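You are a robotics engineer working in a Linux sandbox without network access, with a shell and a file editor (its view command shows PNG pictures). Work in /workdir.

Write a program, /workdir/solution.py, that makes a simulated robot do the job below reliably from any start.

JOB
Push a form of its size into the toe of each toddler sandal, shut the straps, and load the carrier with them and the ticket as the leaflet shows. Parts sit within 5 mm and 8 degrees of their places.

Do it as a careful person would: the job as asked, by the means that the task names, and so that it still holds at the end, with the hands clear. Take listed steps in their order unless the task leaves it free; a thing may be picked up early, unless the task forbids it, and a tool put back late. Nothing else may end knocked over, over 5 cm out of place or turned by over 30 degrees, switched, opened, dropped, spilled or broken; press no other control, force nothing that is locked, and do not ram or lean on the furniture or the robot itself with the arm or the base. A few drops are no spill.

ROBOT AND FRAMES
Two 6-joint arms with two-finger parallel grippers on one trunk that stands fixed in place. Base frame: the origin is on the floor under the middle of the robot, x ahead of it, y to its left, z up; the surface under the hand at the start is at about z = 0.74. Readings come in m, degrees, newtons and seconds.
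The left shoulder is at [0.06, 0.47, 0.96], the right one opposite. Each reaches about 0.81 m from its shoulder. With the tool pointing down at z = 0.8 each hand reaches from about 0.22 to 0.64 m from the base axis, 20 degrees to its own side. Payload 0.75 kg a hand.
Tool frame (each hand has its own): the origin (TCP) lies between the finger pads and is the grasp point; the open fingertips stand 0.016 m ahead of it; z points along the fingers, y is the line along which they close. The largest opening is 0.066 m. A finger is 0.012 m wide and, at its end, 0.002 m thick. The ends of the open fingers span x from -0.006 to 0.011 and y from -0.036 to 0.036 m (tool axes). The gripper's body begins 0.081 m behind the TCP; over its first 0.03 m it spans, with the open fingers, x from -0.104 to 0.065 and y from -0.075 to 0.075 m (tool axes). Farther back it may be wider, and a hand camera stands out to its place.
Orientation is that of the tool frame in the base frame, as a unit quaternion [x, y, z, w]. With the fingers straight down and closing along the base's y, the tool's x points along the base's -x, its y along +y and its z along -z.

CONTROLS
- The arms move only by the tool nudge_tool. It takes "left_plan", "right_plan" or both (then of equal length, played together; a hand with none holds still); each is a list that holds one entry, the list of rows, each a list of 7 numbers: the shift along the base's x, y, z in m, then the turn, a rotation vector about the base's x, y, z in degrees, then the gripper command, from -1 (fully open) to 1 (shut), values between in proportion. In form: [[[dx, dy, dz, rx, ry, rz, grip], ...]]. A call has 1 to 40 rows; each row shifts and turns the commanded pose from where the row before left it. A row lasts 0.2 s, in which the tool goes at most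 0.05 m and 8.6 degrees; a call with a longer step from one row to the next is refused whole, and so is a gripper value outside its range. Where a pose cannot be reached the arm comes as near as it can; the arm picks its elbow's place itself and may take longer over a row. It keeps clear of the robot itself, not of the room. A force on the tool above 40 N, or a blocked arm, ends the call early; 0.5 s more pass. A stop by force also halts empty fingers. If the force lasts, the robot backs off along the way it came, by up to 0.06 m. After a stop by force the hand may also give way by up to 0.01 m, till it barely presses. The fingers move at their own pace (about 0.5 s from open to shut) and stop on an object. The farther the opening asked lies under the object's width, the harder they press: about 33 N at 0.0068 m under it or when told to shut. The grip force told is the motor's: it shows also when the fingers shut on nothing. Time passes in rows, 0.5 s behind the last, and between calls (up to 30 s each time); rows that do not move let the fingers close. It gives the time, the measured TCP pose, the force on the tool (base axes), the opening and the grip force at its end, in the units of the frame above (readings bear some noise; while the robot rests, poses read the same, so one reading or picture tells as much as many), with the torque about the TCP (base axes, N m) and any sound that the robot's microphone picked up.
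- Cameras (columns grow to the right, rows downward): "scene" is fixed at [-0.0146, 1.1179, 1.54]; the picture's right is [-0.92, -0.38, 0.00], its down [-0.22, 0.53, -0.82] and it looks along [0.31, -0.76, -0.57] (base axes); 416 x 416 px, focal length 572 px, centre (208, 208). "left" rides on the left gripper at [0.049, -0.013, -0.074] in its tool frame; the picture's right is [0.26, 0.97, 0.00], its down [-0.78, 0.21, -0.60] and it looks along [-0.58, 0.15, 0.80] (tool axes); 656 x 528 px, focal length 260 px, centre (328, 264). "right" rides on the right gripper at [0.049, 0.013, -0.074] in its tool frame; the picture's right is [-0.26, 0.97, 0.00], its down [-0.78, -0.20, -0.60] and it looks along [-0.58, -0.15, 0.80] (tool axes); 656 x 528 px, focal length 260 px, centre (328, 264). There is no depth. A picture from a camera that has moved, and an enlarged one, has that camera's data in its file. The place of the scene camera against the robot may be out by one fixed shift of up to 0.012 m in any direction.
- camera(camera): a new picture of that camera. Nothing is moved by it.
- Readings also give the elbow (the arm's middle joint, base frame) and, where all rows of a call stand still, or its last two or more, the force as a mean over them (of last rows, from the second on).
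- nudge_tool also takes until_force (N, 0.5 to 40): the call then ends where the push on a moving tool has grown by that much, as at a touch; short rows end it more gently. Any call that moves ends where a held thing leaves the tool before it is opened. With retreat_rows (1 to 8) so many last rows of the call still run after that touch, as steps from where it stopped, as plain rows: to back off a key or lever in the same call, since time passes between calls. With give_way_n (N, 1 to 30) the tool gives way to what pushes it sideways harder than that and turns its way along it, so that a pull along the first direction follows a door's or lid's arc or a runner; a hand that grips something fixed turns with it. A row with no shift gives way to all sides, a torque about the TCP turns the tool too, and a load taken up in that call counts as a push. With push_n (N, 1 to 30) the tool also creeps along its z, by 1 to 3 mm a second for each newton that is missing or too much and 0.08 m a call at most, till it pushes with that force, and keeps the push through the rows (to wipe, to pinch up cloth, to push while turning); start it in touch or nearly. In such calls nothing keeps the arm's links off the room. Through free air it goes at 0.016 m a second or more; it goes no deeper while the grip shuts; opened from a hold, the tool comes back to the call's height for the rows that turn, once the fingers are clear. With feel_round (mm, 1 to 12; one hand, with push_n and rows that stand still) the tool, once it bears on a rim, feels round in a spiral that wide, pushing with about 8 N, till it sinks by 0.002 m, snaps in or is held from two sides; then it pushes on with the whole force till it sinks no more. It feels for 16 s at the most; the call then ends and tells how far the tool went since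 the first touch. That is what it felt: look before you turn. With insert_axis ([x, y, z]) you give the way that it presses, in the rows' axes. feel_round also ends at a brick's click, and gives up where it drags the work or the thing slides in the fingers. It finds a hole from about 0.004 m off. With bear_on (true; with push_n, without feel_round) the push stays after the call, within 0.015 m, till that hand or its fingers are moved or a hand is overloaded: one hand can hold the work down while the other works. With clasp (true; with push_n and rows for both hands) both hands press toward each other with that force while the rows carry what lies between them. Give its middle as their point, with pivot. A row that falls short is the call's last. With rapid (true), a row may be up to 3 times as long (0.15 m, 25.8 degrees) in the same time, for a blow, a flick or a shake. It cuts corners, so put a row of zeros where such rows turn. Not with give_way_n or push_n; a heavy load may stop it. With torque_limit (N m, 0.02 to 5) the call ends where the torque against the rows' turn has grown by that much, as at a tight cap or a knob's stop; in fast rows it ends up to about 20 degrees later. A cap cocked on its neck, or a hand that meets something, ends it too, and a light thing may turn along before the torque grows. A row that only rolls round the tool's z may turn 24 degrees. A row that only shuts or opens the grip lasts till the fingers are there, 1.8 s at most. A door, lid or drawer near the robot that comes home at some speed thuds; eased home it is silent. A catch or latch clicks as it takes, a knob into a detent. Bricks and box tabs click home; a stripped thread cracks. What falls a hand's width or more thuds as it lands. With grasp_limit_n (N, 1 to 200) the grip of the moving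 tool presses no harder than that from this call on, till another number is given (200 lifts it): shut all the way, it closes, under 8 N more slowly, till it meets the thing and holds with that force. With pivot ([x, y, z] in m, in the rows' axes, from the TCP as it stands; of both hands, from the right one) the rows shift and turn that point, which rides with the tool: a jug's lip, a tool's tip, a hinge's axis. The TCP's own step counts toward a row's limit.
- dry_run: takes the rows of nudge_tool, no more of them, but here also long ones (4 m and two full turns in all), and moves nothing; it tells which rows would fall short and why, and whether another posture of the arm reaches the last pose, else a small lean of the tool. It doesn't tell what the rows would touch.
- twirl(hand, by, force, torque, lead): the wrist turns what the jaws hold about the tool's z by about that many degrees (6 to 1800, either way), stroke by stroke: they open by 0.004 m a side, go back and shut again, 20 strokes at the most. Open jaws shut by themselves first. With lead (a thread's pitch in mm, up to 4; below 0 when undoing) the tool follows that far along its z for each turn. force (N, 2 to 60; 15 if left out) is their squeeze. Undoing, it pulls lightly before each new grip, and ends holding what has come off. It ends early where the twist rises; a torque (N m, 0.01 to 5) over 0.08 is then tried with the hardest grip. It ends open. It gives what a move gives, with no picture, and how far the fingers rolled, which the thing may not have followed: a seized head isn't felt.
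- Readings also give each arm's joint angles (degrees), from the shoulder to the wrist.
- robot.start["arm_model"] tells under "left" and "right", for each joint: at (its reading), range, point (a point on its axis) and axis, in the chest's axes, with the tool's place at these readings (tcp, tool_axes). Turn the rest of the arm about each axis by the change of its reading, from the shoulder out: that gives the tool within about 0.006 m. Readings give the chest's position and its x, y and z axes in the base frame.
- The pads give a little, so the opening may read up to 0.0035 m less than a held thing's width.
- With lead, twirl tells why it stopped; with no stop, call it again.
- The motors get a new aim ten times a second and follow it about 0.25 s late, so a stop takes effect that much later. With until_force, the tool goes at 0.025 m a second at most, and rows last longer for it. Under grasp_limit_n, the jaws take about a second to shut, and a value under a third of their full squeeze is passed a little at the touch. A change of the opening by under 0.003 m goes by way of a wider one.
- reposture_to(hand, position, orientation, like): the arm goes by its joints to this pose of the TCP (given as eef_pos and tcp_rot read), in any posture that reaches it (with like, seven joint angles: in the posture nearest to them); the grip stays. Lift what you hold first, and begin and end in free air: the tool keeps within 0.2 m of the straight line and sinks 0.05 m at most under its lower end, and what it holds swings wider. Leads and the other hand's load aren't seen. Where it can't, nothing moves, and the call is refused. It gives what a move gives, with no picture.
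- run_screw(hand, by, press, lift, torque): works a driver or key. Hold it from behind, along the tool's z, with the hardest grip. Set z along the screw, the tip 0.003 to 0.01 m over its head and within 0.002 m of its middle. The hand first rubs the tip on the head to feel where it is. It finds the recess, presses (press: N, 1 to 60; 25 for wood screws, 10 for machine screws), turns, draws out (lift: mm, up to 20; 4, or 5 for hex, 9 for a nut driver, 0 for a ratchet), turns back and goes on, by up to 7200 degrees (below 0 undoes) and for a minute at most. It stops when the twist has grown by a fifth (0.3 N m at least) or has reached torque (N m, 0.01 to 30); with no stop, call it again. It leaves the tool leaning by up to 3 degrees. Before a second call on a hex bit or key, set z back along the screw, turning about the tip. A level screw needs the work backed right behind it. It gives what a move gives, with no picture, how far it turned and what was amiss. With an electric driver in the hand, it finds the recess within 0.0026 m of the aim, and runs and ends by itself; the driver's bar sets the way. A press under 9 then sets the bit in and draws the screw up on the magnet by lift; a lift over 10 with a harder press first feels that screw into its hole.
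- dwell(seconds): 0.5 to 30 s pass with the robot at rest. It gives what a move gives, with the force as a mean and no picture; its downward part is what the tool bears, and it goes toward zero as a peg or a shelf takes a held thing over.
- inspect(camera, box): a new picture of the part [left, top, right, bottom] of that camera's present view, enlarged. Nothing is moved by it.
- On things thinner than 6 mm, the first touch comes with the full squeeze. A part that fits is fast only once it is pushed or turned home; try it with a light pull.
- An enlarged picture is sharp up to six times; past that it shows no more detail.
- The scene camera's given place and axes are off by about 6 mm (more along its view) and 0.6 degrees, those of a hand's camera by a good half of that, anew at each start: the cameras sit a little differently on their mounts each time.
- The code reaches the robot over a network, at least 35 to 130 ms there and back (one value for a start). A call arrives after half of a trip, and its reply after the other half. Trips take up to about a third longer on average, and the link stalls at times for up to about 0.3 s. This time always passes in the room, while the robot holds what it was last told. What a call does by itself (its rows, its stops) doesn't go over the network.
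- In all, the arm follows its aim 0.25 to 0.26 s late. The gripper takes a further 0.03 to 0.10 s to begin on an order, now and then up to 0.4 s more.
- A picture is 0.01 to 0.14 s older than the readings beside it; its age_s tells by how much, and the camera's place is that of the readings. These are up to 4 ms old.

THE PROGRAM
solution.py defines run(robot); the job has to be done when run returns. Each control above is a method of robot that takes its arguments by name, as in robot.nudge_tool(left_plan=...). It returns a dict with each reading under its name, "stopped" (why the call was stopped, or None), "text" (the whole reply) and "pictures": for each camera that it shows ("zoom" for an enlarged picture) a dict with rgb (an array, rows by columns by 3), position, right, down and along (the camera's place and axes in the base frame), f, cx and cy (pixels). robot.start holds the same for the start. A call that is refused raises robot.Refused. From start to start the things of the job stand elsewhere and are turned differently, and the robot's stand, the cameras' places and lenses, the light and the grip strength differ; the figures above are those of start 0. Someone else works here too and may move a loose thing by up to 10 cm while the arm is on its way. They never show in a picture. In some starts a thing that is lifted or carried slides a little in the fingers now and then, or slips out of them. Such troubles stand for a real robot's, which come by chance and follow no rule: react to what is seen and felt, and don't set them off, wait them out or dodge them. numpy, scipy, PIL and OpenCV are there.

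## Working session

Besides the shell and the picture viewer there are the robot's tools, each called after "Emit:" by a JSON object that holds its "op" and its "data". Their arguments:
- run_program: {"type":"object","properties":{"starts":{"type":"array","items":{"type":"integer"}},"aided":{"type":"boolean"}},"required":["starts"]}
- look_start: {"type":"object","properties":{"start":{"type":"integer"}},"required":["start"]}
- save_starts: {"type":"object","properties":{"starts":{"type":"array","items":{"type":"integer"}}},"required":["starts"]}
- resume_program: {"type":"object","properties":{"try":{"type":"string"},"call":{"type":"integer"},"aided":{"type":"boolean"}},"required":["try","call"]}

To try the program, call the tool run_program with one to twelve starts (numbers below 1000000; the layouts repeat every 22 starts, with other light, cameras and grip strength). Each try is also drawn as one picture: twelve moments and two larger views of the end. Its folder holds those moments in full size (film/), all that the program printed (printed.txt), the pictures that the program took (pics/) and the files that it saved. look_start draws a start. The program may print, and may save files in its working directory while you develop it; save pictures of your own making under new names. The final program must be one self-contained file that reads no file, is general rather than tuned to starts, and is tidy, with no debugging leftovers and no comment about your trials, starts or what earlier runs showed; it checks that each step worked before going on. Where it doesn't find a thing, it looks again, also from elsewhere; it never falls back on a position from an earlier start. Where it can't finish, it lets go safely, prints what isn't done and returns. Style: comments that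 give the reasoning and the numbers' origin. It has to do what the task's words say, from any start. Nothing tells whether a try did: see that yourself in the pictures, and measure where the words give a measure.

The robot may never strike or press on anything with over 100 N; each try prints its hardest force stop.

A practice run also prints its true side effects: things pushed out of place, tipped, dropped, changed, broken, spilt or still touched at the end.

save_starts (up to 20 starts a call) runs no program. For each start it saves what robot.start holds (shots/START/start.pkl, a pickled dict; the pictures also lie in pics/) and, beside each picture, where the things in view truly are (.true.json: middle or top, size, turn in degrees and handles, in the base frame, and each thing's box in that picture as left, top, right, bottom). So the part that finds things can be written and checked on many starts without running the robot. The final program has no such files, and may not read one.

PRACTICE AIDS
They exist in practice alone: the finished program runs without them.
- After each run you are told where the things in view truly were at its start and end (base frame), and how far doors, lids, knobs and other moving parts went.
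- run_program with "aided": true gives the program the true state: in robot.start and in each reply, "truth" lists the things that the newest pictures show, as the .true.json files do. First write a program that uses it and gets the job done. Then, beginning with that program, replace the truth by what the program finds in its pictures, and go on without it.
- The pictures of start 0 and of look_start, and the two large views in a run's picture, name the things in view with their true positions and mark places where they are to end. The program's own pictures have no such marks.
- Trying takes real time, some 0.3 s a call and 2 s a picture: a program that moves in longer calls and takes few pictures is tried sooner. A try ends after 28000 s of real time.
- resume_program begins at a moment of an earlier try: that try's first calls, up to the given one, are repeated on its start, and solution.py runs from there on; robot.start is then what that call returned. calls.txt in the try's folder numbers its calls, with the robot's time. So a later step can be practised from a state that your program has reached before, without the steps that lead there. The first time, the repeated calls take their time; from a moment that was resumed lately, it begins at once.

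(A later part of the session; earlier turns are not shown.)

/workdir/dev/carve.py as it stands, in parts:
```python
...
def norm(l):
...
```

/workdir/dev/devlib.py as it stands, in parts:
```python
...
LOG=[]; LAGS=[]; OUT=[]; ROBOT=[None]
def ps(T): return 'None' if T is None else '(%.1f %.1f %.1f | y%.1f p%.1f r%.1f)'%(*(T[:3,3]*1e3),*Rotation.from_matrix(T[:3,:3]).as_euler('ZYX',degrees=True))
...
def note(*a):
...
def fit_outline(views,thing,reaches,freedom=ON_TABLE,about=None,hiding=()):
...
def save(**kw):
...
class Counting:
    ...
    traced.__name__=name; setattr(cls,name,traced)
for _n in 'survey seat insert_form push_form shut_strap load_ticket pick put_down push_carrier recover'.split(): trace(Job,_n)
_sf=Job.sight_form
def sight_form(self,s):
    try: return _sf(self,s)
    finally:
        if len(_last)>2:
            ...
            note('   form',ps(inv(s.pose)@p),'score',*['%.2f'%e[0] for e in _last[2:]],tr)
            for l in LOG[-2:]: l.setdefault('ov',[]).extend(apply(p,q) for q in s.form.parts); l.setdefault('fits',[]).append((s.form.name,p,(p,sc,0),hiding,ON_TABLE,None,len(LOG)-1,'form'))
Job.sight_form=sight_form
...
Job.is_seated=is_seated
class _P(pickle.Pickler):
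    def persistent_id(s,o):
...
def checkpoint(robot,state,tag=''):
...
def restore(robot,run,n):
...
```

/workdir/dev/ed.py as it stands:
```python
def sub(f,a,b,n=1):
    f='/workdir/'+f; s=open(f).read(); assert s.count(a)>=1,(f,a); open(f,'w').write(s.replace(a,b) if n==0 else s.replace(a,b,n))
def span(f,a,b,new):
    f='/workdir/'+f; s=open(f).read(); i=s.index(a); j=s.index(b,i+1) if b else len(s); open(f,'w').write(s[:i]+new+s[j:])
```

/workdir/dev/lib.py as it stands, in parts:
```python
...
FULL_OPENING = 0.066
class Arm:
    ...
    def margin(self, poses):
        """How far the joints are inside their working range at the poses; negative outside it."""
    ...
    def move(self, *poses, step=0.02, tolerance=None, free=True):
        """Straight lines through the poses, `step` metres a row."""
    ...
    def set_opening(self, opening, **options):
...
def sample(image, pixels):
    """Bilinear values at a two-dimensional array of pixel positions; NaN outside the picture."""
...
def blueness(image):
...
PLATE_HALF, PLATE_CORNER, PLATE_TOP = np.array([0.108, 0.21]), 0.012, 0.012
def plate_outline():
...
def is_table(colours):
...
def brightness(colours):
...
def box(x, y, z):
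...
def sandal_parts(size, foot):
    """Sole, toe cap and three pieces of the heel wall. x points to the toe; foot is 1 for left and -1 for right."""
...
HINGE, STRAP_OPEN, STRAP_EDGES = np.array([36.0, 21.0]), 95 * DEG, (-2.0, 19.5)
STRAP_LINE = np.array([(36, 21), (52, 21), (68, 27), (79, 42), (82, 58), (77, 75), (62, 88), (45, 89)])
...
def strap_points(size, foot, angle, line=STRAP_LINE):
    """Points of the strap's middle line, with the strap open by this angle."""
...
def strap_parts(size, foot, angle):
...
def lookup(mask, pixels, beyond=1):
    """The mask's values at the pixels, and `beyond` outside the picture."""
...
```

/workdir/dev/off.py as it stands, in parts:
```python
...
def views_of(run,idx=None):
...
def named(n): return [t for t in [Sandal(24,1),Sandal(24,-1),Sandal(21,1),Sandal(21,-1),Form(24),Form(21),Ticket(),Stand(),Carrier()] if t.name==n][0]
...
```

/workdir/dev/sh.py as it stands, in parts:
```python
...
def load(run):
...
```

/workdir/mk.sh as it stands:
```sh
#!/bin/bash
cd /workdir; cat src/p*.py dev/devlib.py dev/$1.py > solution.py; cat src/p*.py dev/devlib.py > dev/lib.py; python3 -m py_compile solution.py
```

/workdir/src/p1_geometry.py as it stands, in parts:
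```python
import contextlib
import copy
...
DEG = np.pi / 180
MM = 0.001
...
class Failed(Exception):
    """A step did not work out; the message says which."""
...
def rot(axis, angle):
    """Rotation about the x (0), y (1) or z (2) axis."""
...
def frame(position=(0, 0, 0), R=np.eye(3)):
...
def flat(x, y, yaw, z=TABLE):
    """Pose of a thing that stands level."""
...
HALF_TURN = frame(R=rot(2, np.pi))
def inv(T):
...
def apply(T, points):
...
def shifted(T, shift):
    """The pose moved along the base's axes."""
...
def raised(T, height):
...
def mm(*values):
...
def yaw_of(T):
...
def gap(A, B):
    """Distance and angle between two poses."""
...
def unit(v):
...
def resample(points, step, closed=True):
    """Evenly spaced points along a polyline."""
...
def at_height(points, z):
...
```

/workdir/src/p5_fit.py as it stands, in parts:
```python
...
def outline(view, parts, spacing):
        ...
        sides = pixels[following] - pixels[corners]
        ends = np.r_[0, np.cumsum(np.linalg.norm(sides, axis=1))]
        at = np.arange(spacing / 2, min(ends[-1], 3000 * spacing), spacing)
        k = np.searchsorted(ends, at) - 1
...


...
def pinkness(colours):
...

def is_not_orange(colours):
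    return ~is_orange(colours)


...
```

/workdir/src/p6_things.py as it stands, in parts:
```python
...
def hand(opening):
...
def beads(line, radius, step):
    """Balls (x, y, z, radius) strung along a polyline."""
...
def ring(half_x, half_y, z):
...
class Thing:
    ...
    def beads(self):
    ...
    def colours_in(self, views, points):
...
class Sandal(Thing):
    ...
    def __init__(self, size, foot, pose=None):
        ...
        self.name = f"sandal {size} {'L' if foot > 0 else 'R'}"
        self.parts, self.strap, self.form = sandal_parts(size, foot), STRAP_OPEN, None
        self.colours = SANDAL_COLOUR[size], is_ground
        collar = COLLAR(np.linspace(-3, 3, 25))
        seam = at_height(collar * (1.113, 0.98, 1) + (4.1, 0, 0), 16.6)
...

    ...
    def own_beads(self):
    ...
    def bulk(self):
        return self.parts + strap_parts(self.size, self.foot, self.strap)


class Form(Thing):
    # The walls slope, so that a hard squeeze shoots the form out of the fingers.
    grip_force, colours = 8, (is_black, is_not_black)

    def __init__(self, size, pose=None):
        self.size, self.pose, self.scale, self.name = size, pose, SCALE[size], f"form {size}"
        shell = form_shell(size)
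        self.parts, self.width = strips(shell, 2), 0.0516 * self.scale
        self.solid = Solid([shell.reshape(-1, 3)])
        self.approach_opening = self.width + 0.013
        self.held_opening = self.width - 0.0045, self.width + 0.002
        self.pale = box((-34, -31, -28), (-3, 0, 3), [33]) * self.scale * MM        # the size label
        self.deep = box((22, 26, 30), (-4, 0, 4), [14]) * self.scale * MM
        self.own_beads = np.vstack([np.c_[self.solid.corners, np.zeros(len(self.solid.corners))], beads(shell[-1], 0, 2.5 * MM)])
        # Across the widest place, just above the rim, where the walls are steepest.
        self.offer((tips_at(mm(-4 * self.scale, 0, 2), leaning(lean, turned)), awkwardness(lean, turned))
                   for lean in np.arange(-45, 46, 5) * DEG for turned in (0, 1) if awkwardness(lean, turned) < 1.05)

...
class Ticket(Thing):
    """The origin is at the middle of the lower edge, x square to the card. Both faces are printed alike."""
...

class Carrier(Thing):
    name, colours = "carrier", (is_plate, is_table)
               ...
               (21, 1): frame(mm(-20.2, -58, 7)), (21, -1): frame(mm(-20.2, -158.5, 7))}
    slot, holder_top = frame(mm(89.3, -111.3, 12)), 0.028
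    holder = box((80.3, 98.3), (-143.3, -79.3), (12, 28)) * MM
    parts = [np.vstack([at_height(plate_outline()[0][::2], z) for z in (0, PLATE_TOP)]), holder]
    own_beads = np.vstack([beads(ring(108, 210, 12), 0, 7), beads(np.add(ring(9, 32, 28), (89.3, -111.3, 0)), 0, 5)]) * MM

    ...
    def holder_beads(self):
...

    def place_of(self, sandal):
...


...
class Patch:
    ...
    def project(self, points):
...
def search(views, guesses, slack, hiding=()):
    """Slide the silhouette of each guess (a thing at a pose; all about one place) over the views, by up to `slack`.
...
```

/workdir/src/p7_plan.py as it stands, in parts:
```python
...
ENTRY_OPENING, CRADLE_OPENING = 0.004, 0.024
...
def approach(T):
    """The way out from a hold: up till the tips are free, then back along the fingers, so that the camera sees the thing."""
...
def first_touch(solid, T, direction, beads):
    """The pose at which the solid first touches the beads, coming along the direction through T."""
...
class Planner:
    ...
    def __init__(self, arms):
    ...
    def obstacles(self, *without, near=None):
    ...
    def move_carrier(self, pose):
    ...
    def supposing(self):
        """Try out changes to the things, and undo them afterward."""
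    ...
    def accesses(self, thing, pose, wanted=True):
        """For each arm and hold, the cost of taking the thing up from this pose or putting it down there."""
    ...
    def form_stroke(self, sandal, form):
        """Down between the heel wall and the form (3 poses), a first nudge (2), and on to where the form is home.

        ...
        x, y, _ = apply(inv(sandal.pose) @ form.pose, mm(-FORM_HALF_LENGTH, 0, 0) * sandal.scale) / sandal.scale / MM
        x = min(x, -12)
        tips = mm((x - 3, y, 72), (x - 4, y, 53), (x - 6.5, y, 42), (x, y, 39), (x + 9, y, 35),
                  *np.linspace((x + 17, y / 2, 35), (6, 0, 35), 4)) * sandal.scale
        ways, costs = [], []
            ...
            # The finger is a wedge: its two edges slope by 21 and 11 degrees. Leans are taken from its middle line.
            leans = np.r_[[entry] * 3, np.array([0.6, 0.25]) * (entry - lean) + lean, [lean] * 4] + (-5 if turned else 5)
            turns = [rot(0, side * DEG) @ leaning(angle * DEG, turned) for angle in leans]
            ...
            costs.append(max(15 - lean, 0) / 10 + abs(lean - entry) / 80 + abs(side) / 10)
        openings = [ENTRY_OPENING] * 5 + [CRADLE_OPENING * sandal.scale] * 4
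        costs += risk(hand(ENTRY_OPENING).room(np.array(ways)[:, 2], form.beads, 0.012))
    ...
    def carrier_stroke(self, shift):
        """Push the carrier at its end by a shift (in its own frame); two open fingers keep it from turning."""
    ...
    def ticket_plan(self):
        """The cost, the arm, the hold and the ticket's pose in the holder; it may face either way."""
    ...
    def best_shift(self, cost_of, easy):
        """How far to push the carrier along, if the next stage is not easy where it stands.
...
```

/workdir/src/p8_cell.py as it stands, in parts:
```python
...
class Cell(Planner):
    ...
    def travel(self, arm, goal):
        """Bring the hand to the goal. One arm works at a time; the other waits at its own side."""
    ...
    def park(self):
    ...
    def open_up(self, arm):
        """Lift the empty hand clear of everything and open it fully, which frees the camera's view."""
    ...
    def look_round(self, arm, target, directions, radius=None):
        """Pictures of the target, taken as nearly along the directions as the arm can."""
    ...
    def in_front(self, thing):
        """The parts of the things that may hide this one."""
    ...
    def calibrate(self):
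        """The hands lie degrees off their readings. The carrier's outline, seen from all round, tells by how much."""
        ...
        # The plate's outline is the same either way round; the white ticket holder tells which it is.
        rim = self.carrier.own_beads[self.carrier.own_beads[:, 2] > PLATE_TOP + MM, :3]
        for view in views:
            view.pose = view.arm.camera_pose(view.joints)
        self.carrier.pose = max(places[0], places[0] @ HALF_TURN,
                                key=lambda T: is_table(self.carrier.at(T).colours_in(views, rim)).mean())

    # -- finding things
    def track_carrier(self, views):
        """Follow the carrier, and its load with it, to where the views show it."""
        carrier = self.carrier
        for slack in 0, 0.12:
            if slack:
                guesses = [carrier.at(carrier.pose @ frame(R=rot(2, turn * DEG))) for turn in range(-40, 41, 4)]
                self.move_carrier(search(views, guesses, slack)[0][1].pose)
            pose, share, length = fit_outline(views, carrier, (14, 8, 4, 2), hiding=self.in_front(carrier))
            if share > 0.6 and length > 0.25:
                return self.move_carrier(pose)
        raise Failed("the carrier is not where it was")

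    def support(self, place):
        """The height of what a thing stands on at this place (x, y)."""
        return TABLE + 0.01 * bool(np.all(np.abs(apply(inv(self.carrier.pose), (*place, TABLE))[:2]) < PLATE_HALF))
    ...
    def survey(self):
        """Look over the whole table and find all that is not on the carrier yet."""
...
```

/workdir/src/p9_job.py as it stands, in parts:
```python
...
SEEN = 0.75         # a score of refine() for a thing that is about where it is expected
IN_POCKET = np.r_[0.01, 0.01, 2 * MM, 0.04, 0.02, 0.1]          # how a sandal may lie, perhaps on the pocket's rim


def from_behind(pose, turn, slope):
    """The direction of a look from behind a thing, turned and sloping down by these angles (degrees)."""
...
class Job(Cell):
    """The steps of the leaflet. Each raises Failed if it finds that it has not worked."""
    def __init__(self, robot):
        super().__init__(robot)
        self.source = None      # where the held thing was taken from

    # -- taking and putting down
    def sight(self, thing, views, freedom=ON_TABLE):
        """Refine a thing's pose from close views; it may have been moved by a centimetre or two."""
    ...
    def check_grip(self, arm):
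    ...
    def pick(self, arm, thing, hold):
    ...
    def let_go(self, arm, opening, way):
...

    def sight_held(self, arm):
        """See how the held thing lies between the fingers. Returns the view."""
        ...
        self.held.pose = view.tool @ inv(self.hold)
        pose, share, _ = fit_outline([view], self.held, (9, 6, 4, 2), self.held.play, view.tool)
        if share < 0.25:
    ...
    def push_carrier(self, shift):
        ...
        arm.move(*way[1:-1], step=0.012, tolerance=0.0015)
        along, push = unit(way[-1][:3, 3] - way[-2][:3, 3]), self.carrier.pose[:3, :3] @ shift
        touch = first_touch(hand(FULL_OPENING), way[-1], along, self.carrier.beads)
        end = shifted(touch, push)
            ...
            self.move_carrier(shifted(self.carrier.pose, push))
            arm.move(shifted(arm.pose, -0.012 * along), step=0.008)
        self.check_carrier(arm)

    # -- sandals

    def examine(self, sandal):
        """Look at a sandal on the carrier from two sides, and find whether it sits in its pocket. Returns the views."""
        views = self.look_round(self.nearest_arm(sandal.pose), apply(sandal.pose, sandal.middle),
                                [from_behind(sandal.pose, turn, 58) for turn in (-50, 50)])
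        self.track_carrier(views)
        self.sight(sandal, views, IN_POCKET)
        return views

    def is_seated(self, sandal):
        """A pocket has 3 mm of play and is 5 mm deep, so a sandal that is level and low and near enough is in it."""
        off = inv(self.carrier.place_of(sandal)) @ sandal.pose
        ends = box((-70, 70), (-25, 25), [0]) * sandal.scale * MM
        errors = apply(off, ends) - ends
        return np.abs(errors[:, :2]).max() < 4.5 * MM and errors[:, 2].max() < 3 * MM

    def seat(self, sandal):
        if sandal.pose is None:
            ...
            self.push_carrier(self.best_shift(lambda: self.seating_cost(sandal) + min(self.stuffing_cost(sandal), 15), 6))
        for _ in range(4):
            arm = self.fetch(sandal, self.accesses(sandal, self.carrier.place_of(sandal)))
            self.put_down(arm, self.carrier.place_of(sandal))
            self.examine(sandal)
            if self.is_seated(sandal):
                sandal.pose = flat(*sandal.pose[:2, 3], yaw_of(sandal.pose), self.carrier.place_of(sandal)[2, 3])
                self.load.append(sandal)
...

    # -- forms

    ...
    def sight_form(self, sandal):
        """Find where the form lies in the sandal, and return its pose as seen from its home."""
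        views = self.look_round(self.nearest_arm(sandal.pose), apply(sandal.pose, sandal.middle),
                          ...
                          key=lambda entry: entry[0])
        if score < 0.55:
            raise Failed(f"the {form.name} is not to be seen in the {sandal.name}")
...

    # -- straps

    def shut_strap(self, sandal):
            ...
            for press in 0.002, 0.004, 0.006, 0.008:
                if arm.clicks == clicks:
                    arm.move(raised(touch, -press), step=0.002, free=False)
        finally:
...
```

View /workdir/tmp/m.png

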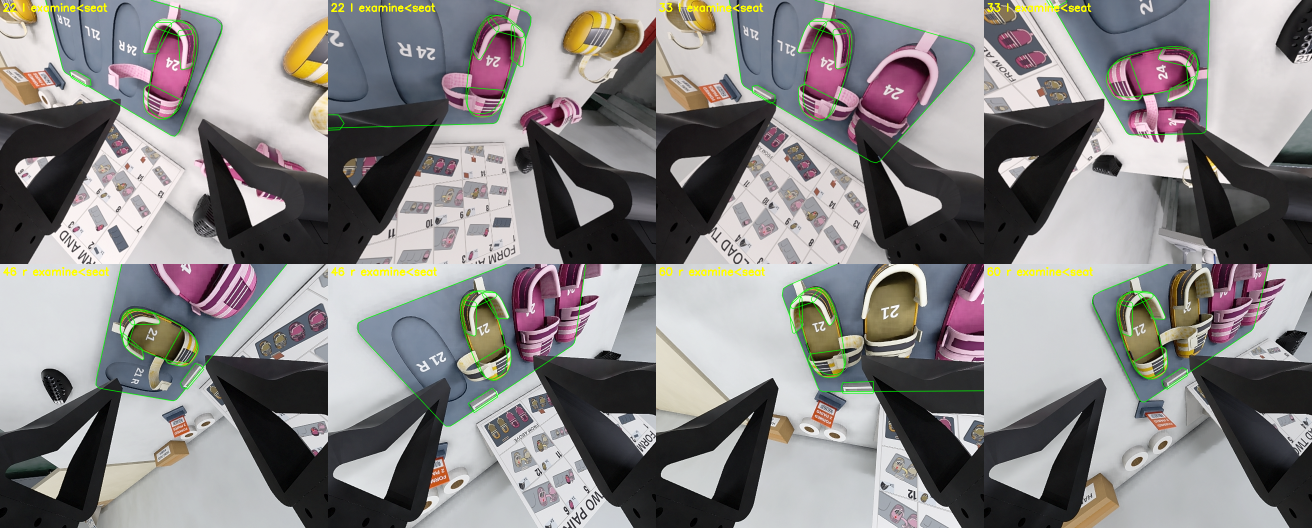

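```bash
cd /workdir; cat > tmp/p.py <<'EOF'
import sys; sys.path.insert(0,'dev')
from ed import *
f='src/p5_fit.py'
sub(f,'''        ends = np.r_[0, np.cumsum(np.linalg.norm(sides, axis=1))]
        at = np.arange(spacing / 2, min(ends[-1], 3000 * spacing), spacing)''','''        ends = np.r_[0, np.cumsum(np.linalg.norm(sides, axis=1).clip(max=1000))]     # sides may run far out of the picture
        at = np.arange(spacing / 2, ends[-1], spacing)''')
sub(f,'''def is_not_orange(colours):''','''def is_grey(colours):
    return (brightness(colours) > 0.25) & (np.abs(blueness(colours)) < 0.12) & (np.abs(pinkness(colours)) < 0.08)


def is_not_orange(colours):''')
f='src/p6_things.py'
sub(f,'''class Carrier(Thing):''','''SLOT_DEPTH = 0.016      # of the ticket's stand and of its holder


class Holder(Thing):
    """The white block on the carrier that takes the ticket; the origin is at the bottom of its slot."""
    name, colours, parts = "ticket holder", (is_grey, is_plate), [box((-9, 9), (-32, 32), (0, 16)) * MM]


class Carrier(Thing):''')
sub(f,'''    slot, holder_top = frame(mm(89.3, -111.3, 12)), 0.028
    holder = box((80.3, 98.3), (-143.3, -79.3), (12, 28)) * MM
    parts = [np.vstack([at_height(plate_outline()[0][::2], z) for z in (0, PLATE_TOP)]), holder]''','''    slot = frame(mm(89.3, -111.3, 12))
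    parts = [np.vstack([at_height(plate_outline()[0][::2], z) for z in (0, PLATE_TOP)]), apply(slot, Holder.parts[0])]''')
sub(f,'''        self.parts, self.strap, self.form = sandal_parts(size, foot), STRAP_OPEN, None
''','''        self.parts, self.strap, self.form = sandal_parts(size, foot), STRAP_OPEN, None
        self.stuffed = self.latched = False         # whether its form is known to be home, and its strap to have caught
''')
sub(f,'''        return self.parts + strap_parts(self.size, self.foot, self.strap)
''','''        return self.parts + strap_parts(self.size, self.foot, self.strap)

    def strap_angle(self, views):
        """How far the strap is open, to about 6 degrees: it is pale but for a dark stripe along its outside."""
        line = resample(STRAP_LINE[2:], 3, closed=False)

        def score(angle):
            middle = strap_points(self.size, self.foot, angle, line)
            outward = np.cross(np.gradient(middle, axis=0), (self.foot, 0, 0))
            signed = []
            for view in views:
                outside = np.sum((apply(inv(self.pose), view.pose[:3, 3]) - middle) * outward, axis=1) > 0
                for x, points, weight in [(-8.5, middle, 1), (8.5, middle, 1), (-13.5, middle, -0.5),
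                                          (0, middle[outside], -1), (0, middle[~outside], 1)]:
                    colours = self.colours_in([view], points + mm(x * self.scale, 0, 0))
                    signed.append(weight * (np.clip(colours.min(axis=1), 0.3, 0.6) - 0.45))
            return np.concatenate(signed).sum()

        return max(np.arange(0, 126, 2) * DEG, key=score)
''')
f='src/p8_cell.py'
span(f,'        carrier = self.carrier\n        for slack','    def support','''        carrier = self.carrier
        for slack in 0, 0.12:
            with self.supposing():
                if slack:
                    guesses = [carrier.at(carrier.pose @ frame(R=rot(2, turn * DEG))) for turn in range(-40, 41, 4)]
                    self.move_carrier(search(views, guesses, slack)[0][1].pose)
                pose, share, length = fit_outline(views, carrier, (14, 8, 4, 2), hiding=self.in_front(carrier))
            if share > 0.6 and length > 0.25:
                return self.move_carrier(pose)
        raise Failed("the carrier is not where it was")

''')
sub(f,'''        self.carrier.pose = max(places[0], places[0] @ HALF_TURN,
                                key=lambda T: is_table(self.carrier.at(T).colours_in(views, rim)).mean())
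''','''        self.carrier.pose = max(places[0], places[0] @ HALF_TURN,
                                key=lambda T: is_table(self.carrier.at(T).colours_in(views, rim)).mean())
''')
sub(f,"rim = self.carrier.own_beads[self.carrier.own_beads[:, 2] > PLATE_TOP + MM, :3]","rim = self.carrier.at(np.eye(4)).holder_beads[:, :3]")
f='src/p7_plan.py'
sub(f,'''        tips = mm((x - 3, y, 72), (x - 4, y, 53), (x - 6.5, y, 42), (x, y, 39), (x + 9, y, 35),
                  *np.linspace((x + 17, y / 2, 35), (6, 0, 35), 4)) * sandal.scale''','''        tips = mm((x - 3, y, 72), (x - 4, y, 53), (x - 6.5, y, 42), (x, y, 39), (x + 8, y, 37), (x + 20, y, 37),
                  (x + 15, y, 36), *np.linspace((x + 22, y / 2, 35), (6, 0, 35), 3)) * sandal.scale''')
sub(f,'''        """Down between the heel wall and the form (3 poses), a first nudge (2), and on to where the form is home.''','''        """Down between the heel wall and the form (3 poses), a nudge (3), back to open wider (1), and on to home.''')
sub(f,'''np.array([0.6, 0.25]) * (entry - lean) + lean, [lean] * 4]''','''np.array([0.6, 0.25]) * (entry - lean) + lean, [lean] * 5]''')
sub(f,'''[ENTRY_OPENING] * 5 + [CRADLE_OPENING''','''[ENTRY_OPENING] * 6 + [CRADLE_OPENING''')
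sub(f,'''        x = min(x, -12)''','''        x = min(x, -17)''')
f='src/p9_job.py'
sub(f,'''        touch = first_touch(hand(FULL_OPENING), way[-1], along, self.carrier.beads)''','''        edge = beads(apply(self.carrier.pose, ring(*PLATE_HALF, PLATE_TOP)), 0, MM)
        touch = first_touch(hand(FULL_OPENING), way[-1], along, np.vstack([edge, self.obstacles()]))''')
sub(f,'''        super().__init__(robot)
        self.source = None      # where the held thing was taken from''','''        super().__init__(robot)
        self.source = None      # where the held thing was taken from
        self.pushed = np.zeros(3)       # how far the carrier has been pushed, in its own frame''')
sub(f,'''        along, push = unit(''','''        before = self.carrier.pose
        along, push = unit(''')
sub(f,'''            arm.move(shifted(arm.pose, -0.012 * along), step=0.008)
        self.check_carrier(arm)
''','''            self.pushed += shift
            arm.move(shifted(arm.pose, -0.012 * along), step=0.008)
        self.check_carrier(arm)

    def restore_carrier(self):
        """Push the carrier back to about where it stood, as far as a hand can."""
        options = [-self.pushed * share * (slant, 1, 0) for share in (1, 0.8, 0.6) for slant in (1, 0)]
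        self.push_carrier(next((shift for shift in options if self.carrier_stroke(shift)[0] < 4), None))
        self.pushed[:] = 0
''')
sub(f,'''        before = self.carrier.pose
''','')
span(f,'    def examine','    def is_seated','''    def examine(self, sandal):
        """Look at a sandal on the carrier from two sides; it is part of the load while it sits in its pocket."""
        views = self.look_round(self.nearest_arm(sandal.pose), apply(sandal.pose, sandal.middle),
                                [from_behind(sandal.pose, turn, 58) for turn in (-50, 50)])
        self.track_carrier(views)
        if sandal in self.load:
            self.load.remove(sandal)
        self.sight(sandal, views, IN_POCKET)
        angle = sandal.strap_angle(views)
        sandal.latched &= angle < 20 * DEG
        sandal.strap = 0 if sandal.latched else STRAP_OPEN if abs(angle - STRAP_OPEN) < 10 * DEG else angle
        if self.is_seated(sandal):
            sandal.pose = flat(*sandal.pose[:2, 3], yaw_of(sandal.pose), self.carrier.place_of(sandal)[2, 3])
            self.load.append(sandal)

''')
span(f,'        for _ in range(4):\n            arm = self.fetch(sandal','    # -- forms','''        arm = self.fetch(sandal, self.accesses(sandal, self.carrier.place_of(sandal)))
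        self.put_down(arm, self.carrier.place_of(sandal))
        self.examine(sandal)

''')
span(f,'        if score < 0.55:','    # -- straps','''        if score < 0.45:
            self.load.remove(sandal.form)
            sandal.form = None
            raise Failed(f"the {form.name} is not to be seen in the {sandal.name}")
        sandal.form.pose = form.pose
        sandal.stuffed = (inv(sandal.form_home) @ form.pose)[0, 3] > -1.5 * MM

    def push_form(self, sandal):
        form, opening, ahead = sandal.form, CRADLE_OPENING * sandal.scale, sandal.pose[:3, 0]
        self.sight_form(sandal)
        for beyond in 0.004, 0.006:     # the sandal first gives way in its pocket
            if sandal.stuffed:
                return
            _, arm, way = self.form_stroke(sandal, form)
            if arm is None:
                raise Failed(f"no hand can push the {form.name}")
            end = shifted(first_touch(hand(opening), way[-1], ahead, form.at(sandal.form_home).beads), beyond * ahead)
            self.open_up(arm)
            arm.set_opening(ENTRY_OPENING)
            self.travel(arm, way[0])
            arm.move(way[1], step=0.006, tolerance=0.0013)
            arm.move(*way[2:7], step=0.003, free=False)
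            arm.set_opening(opening)        # opened against the form, the fingers would flick it
            arm.move(*way[7:-1], end, step=0.004, free=False)
            arm.move(shifted(end, -0.012 * ahead), raised(shifted(end, -0.016 * ahead), 0.035), step=0.008)
            self.sight_form(sandal)

''')
span(f,'''        if arm.clicks == clicks:
            raise Failed(f"the strap''',None,'''        sandal.strap, sandal.latched = 0, arm.clicks > clicks
        self.examine(sandal)

    # -- the ticket

    def sight_ticket(self, slot):
        """Look from two sides at the ticket as it stands in a slot."""
        self.ticket.pose = slot
        return self.look_round(self.nearest_arm(slot), apply(slot, self.ticket.middle),
                               [from_behind(np.eye(4), turn, 50) for turn in (-35, 35)], 0.08)

    def corner_first(self, arm, slot):
        """The way into a slot, which is only 2 mm longer than the ticket is wide.

        The ticket goes in tilted, one corner first; that corner is brought against the slot's end, and the
        card is stood up on it. The numbers are the corner's sideways offset and height (mm), and the tilt.
        """
        stations = [(-3, 22, 10), (-3, 11, 10), (1.2, 11, 10), (1.5, 11, 0), (0.7, 6, 0), (0, 1, 0)]
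        ways = [slot @ np.array([frame(mm(0, side * (27 + out), z), rot(0, -side * tilt * DEG)) @ frame(mm(0, -side * 27, 0))
                                 for out, z, tilt in stations]) @ self.hold for side in (1, -1)]
        return max(ways, key=lambda way: arm.margin(way).min())

    def slot_in(self, arm, block):
        """Put the held ticket into the slot of the holder or the stand, and let go."""
        for _ in range(4):
            way = self.corner_first(arm, block.pose)
            if gap(arm.goal, way[0])[0] > 0.02:
                self.travel(arm, raised(way[0], 0.008))
            arm.move(raised(way[0], 0.002), step=0.005, tolerance=0.0015)
            view = self.sight_held(arm)
            pose, share, length = fit_outline([view], block, (8, 4, 2), np.r_[2 * MM, 4 * MM, 1e-5, 1e-5, 1e-5, 0.01],
                                              hiding=self.ticket.placed)
            if share * length > 0.015:
                block.pose = pose
            way = self.corner_first(arm, block.pose)
            arm.move(way[0], step=0.004, tolerance=0.001)
            arm.move(*way[1:-1], step=0.002, free=False)
            self.sight_held(arm, block.placed)
            x, _, z = (inv(block.pose) @ self.ticket.pose)[:3, 3]
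            if abs(x) < 0.005 and z < SLOT_DEPTH - 0.005:
                arm.move(raised(way[-1], 0.006 - z), step=0.002, free=False)
                self.ticket.pose = block.pose
                return self.let_go(arm, FULL_OPENING, approach(way[-1])[2:])
            arm.move(raised(way[-1], SLOT_DEPTH + 0.008), step=0.004)
        raise Failed("the ticket does not go into the slot")

    def load_ticket(self):
        ticket = self.ticket
        if ticket.pose is None:
            raise Failed("the ticket is not to be seen")
        views = self.sight_ticket(ticket.pose)
        self.sight(self.stand, views)
        ticket.pose = raised(self.stand.pose, Ticket.rest)
        self.sight(ticket, views, IN_SLOT)
        self.push_carrier(self.best_shift(lambda: self.ticket_plan()[0], 4))
        cost, arm, hold, slot = self.ticket_plan()
        if cost == np.inf:
            raise Failed("no hand can bring the ticket to its holder")
        self.pick(arm, ticket, hold)
        self.sight_held(arm)
        holder = Holder().at(self.carrier.pose @ slot)
        self.slot_in(arm, holder)
        self.sight(ticket, self.sight_ticket(holder.pose), IN_SLOT * 3)
        distance, angle = gap(ticket.pose, holder.pose)
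        if distance > 4 * MM or angle > 7 * DEG:
            raise Failed("the ticket does not stand in its holder")
        self.load.append(ticket)

    # -- the whole

    def recover(self):
        """After a step has failed: put back what the hand holds, and look where everything is now."""
        arm = self.active
        if self.held:
            try:
                self.check_grip(arm)
                if self.held is self.ticket:
                    self.slot_in(arm, Holder().at(self.source))
                else:
                    self.put_down(arm, self.source, look=False)
            except Failed:
                self.held = None
        self.survey()

    def due(self):
        """The next step for each sandal and for the ticket, in the leaflet's order: (what for, step, *things)."""
        for sandal in self.sandals:
            if sandal not in self.load:
                yield f"seat the {sandal.name}", self.seat, sandal
            elif not sandal.form:
                yield f"put a form into the {sandal.name}", self.insert_form, sandal
            elif not sandal.stuffed:
                yield f"push the form home in the {sandal.name}", self.push_form, sandal
            elif not sandal.latched:
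                yield f"shut the strap of the {sandal.name}", self.shut_strap, sandal
        if self.ticket not in self.load:
            yield "put the ticket into its holder", self.load_ticket
        if abs(self.pushed[1]) > 0.02:
            yield "push the carrier back", self.restore_carrier

    def work(self, tries=collections.Counter()):
        while entry := next((entry for entry in self.due() if tries[entry[0]] < MOST_TRIES), None):
            aim, step, *things = entry
            tries[aim] += 1
            try:
                step(*things)
            except Failed as failure:
                print(f"Trying to {aim}: {failure}.")
                self.recover()
''')
sub(f,'''    def sight_held(self, arm):''','''    def sight_held(self, arm, hiding=()):''')
sub(f,'''self.held.play, view.tool)''','''self.held.play, view.tool, hiding)''')
sub(f,'''how a sandal may lie, perhaps on the pocket's rim
''','''how a sandal may lie, perhaps on the pocket's rim
IN_SLOT = np.r_[1 * MM, 1 * MM, 1 * MM, 0.02, 0.06, 0.03]
MOST_TRIES = 6
''')
sub(f,'''and return its pose as seen from its home."""''','''and whether it is home."""''')
sub('src/p1_geometry.py','import contextlib','import collections\nimport contextlib')
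sub('dev/devlib.py',"shut_strap load_ticket pick","shut_strap load_ticket slot_in restore_carrier pick")
sub('dev/devlib.py','''def sight_form(self,s):
    try: return _sf(self,s)''','''def sight_form(self,s):
    form=s.form
    try: return _sf(self,s)''')
sub('dev/devlib.py','for q in s.form.parts','for q in form.parts'); sub('dev/devlib.py','(s.form.name,p,','(form.name,p,')
sub('dev/devlib.py',"class _P(",'''_sa=Sandal.strap_angle
def strap_angle(self,views):
    a=_sa(self,views)
    if ROBOT[0]: note('   strap %.0f'%(a/DEG),[t['now'] for t in ROBOT[0].truth or [] if 'strap' in t['name'] and ('left' in t['name'])==(self.foot>0) and ('pink' in t['name'])==(self.size==24)])
    return a
Sandal.strap_angle=strap_angle
class _P(''')
EOF
python3 tmp/p.py; cat > dev/e12.py <<'EOF'
RESUME=None
MOST_TRIES=3
def run(robot):
    robot=Counting(robot); t=time.process_time(); j=None; tries=collections.Counter()
    try:
        if RESUME:
            j,_=restore(robot,*RESUME)
        else:
            j=Job(robot)
            j.calibrate(); j.survey()
            for th in j.things: note(th.name,ps(th.pose))
        fails=0
        while entry := next((entry for entry in j.due() if tries[entry[0]] < MOST_TRIES), None):
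            aim, step, *things = entry
            checkpoint(robot,(j,0),aim); tries[aim] += 1
            try: step(*things)
            except Failed as failure:
                print(f"{robot.n} {aim}: {failure}."); note('FAIL',failure); fails+=1
                if fails>4: break
                j.recover()
        j.open_up(j.active); j.park()
        print('left',[e[0] for e in j.due()],{k:v for k,v in tries.items() if v>1})
    except Exception as e: print('FAILED',repr(e)); note(traceback.format_exc())
    finally: print('calls',robot.n,'pics',len(LOG),'cpu %.0f'%(time.process_time()-t)); save(errors=[a.errors for a in j.arms],carrier=j.carrier.pose)
EOF
./mk.sh e12; cat > tmp/q.py <<'EOF'
import sys; sys.path.insert(0,'/workdir/dev')
from off import *
for run in '032_start8','032_start10':
    D,V=views_of(run); idx=[i for i,v in V.items() if v.log['tag'].startswith('examine')]
    for i in idx[::2]:
        vs=[V[i],V[i+1]]; f=[f for f in V[i].log['fits'] if 'sandal' in f[0]][0]; s=named(f[0]).at(f[2][0])
        print(i,s.name,round(s.strap_angle(vs)/DEG),round(prev.strap_angle(vs)/DEG) if s.foot<0 else ''); prev=s
    for i,v in V.items():
        if v.log['tag']=='sight_held<load_ticket' and len(v.log['fits'])>1:
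            T=v.log['fits'][1][1]@Carrier.slot; r=fit_outline([v],Holder().at(T),(8,4,2),np.r_[2 * MM, 4 * MM, 1e-5, 1e-5, 1e-5, 0.01],hiding=Ticket().at(v.log['fits'][0][2][0]).placed); print(ps(inv(T)@r[0]),r[1:])
EOF
cd dev; export OMP_NUM_THREADS=1; python3 ../tmp/q.py
```

```text
22 sandal 24 L 84 
33 sandal 24 R 90 60
46 sandal 21 L 92 
60 sandal 21 R 94 108
(-0.1 3.1 -0.0 | y0.0 p-0.0 r-0.0) (np.float64(0.8735632183908046), np.float64(0.17400000000000002))
28 sandal 24 L 94 
39 sandal 24 R 88 66
52 sandal 21 L 96 
72 sandal 21 R 96 60
(0.7 4.2 -0.0 | y-0.0 p0.0 r-0.0) (np.float64(0.3780487804878049), np.float64(0.164))
```

```bash
cd /workdir; cat > tmp/p.py <<'EOF'
import sys; sys.path.insert(0,'dev')
from ed import *
span('src/p6_things.py','            signed = []','        return max(np.arange(0, 126','''            total = 0
            for view in views:
                outside = np.sum((apply(inv(self.pose), view.pose[:3, 3]) - middle) * outward, axis=1) > 0
                across = np.array([(-8.5, 8.5, -13.5, 0 if facing else 13.5) for facing in outside]) * self.scale * MM
                pixels = view.project(apply(self.pose, middle[:, None] + across[..., None] * (1, 0, 0)))
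                seen = lookup(view.fingers, pixels.reshape(-1, 2)).reshape(-1, 4).max(axis=1) == 0
                total += np.nansum(sample(view.image, pixels).min(axis=-1).clip(0.3, 0.6)[seen] @ (1, 1, -1, -1))
            return total

''')
EOF
python3 tmp/p.py; ./mk.sh e12; cat >> tmp/q.py <<'EOF'
    for i in idx[::2]:
        vs=[V[i],V[i+1]]; T=[f for f in V[i].log['fits'] if 'carrier' in f[0]][0][2][0]@Carrier.slot
        r=fit_outline(vs,Holder().at(T),(8,4,2),np.r_[4 * MM, 4 * MM, 1e-5, 1e-5, 1e-5, 0.01]); print('  ',i,ps(inv(T)@r[0]),'%.2f %.2f'%r[1:])
EOF
cd dev; export OMP_NUM_THREADS=1; python3 ../tmp/q.py
```

```text
22 sandal 24 L 94 
33 sandal 24 R 90 90
46 sandal 21 L 98 
60 sandal 21 R 88 60
(-0.1 3.1 -0.0 | y0.0 p-0.0 r-0.0) (np.float64(0.8735632183908046), np.float64(0.17400000000000002))
   22 (1.2 0.5 -0.0 | y0.0 p0.0 r0.0) 0.57 0.12
   33 (0.5 2.5 0.0 | y-0.0 p0.0 r0.0) 0.56 0.16
   46 (1.3 3.3 -0.0 | y0.0 p0.0 r0.0) 0.58 0.29
   60 (0.9 3.4 -0.0 | y-0.1 p0.0 r0.0) 0.53 0.26
28 sandal 24 L 96 
39 sandal 24 R 100 74
52 sandal 21 L 96 
72 sandal 21 R 96 2
(0.7 4.2 -0.0 | y-0.0 p0.0 r-0.0) (np.float64(0.3780487804878049), np.float64(0.164))
   28 (1.0 2.1 -0.0 | y0.0 p0.0 r0.0) 0.55 0.12
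   39 (0.8 2.6 -0.0 | y-0.0 p0.0 r0.0) 0.65 0.09
   52 (1.1 3.2 0.0 | y-0.0 p0.0 r0.0) 0.65 0.28
   72 (1.2 3.2 0.0 | y-0.0 p0.0 r0.0) 0.60 0.29
```

```bash
cd /workdir; sed -i 's/mm(89.3, -111.3, 12)/mm(90.1, -108.1, 12)/; s/beads(np.add(ring(9, 32, 28), (89.3, -111.3, 0)), 0, 5)/beads(ring(9, 32, 16) + slot[:3, 3] \/ MM, 0, 5)/' src/p6_things.py; grep -n "own_beads = np.vstack(\[beads(ring(108" src/p6_things.py; ./mk.sh e12; python3 -c "
import sys; sys.path.insert(0,'dev'); import lib; print(lib.Carrier().at(lib.np.eye(4)).holder_beads[:2])"
```

```text
287:    own_beads = np.vstack([beads(ring(108, 210, 12), 0, 7), beads(ring(9, 32, 16) + slot[:3, 3] / MM, 0, 5)]) * MM
[[ 0.0991 -0.0761  0.028   0.    ]
 [ 0.094  -0.0761  0.028   0.    ]]
```

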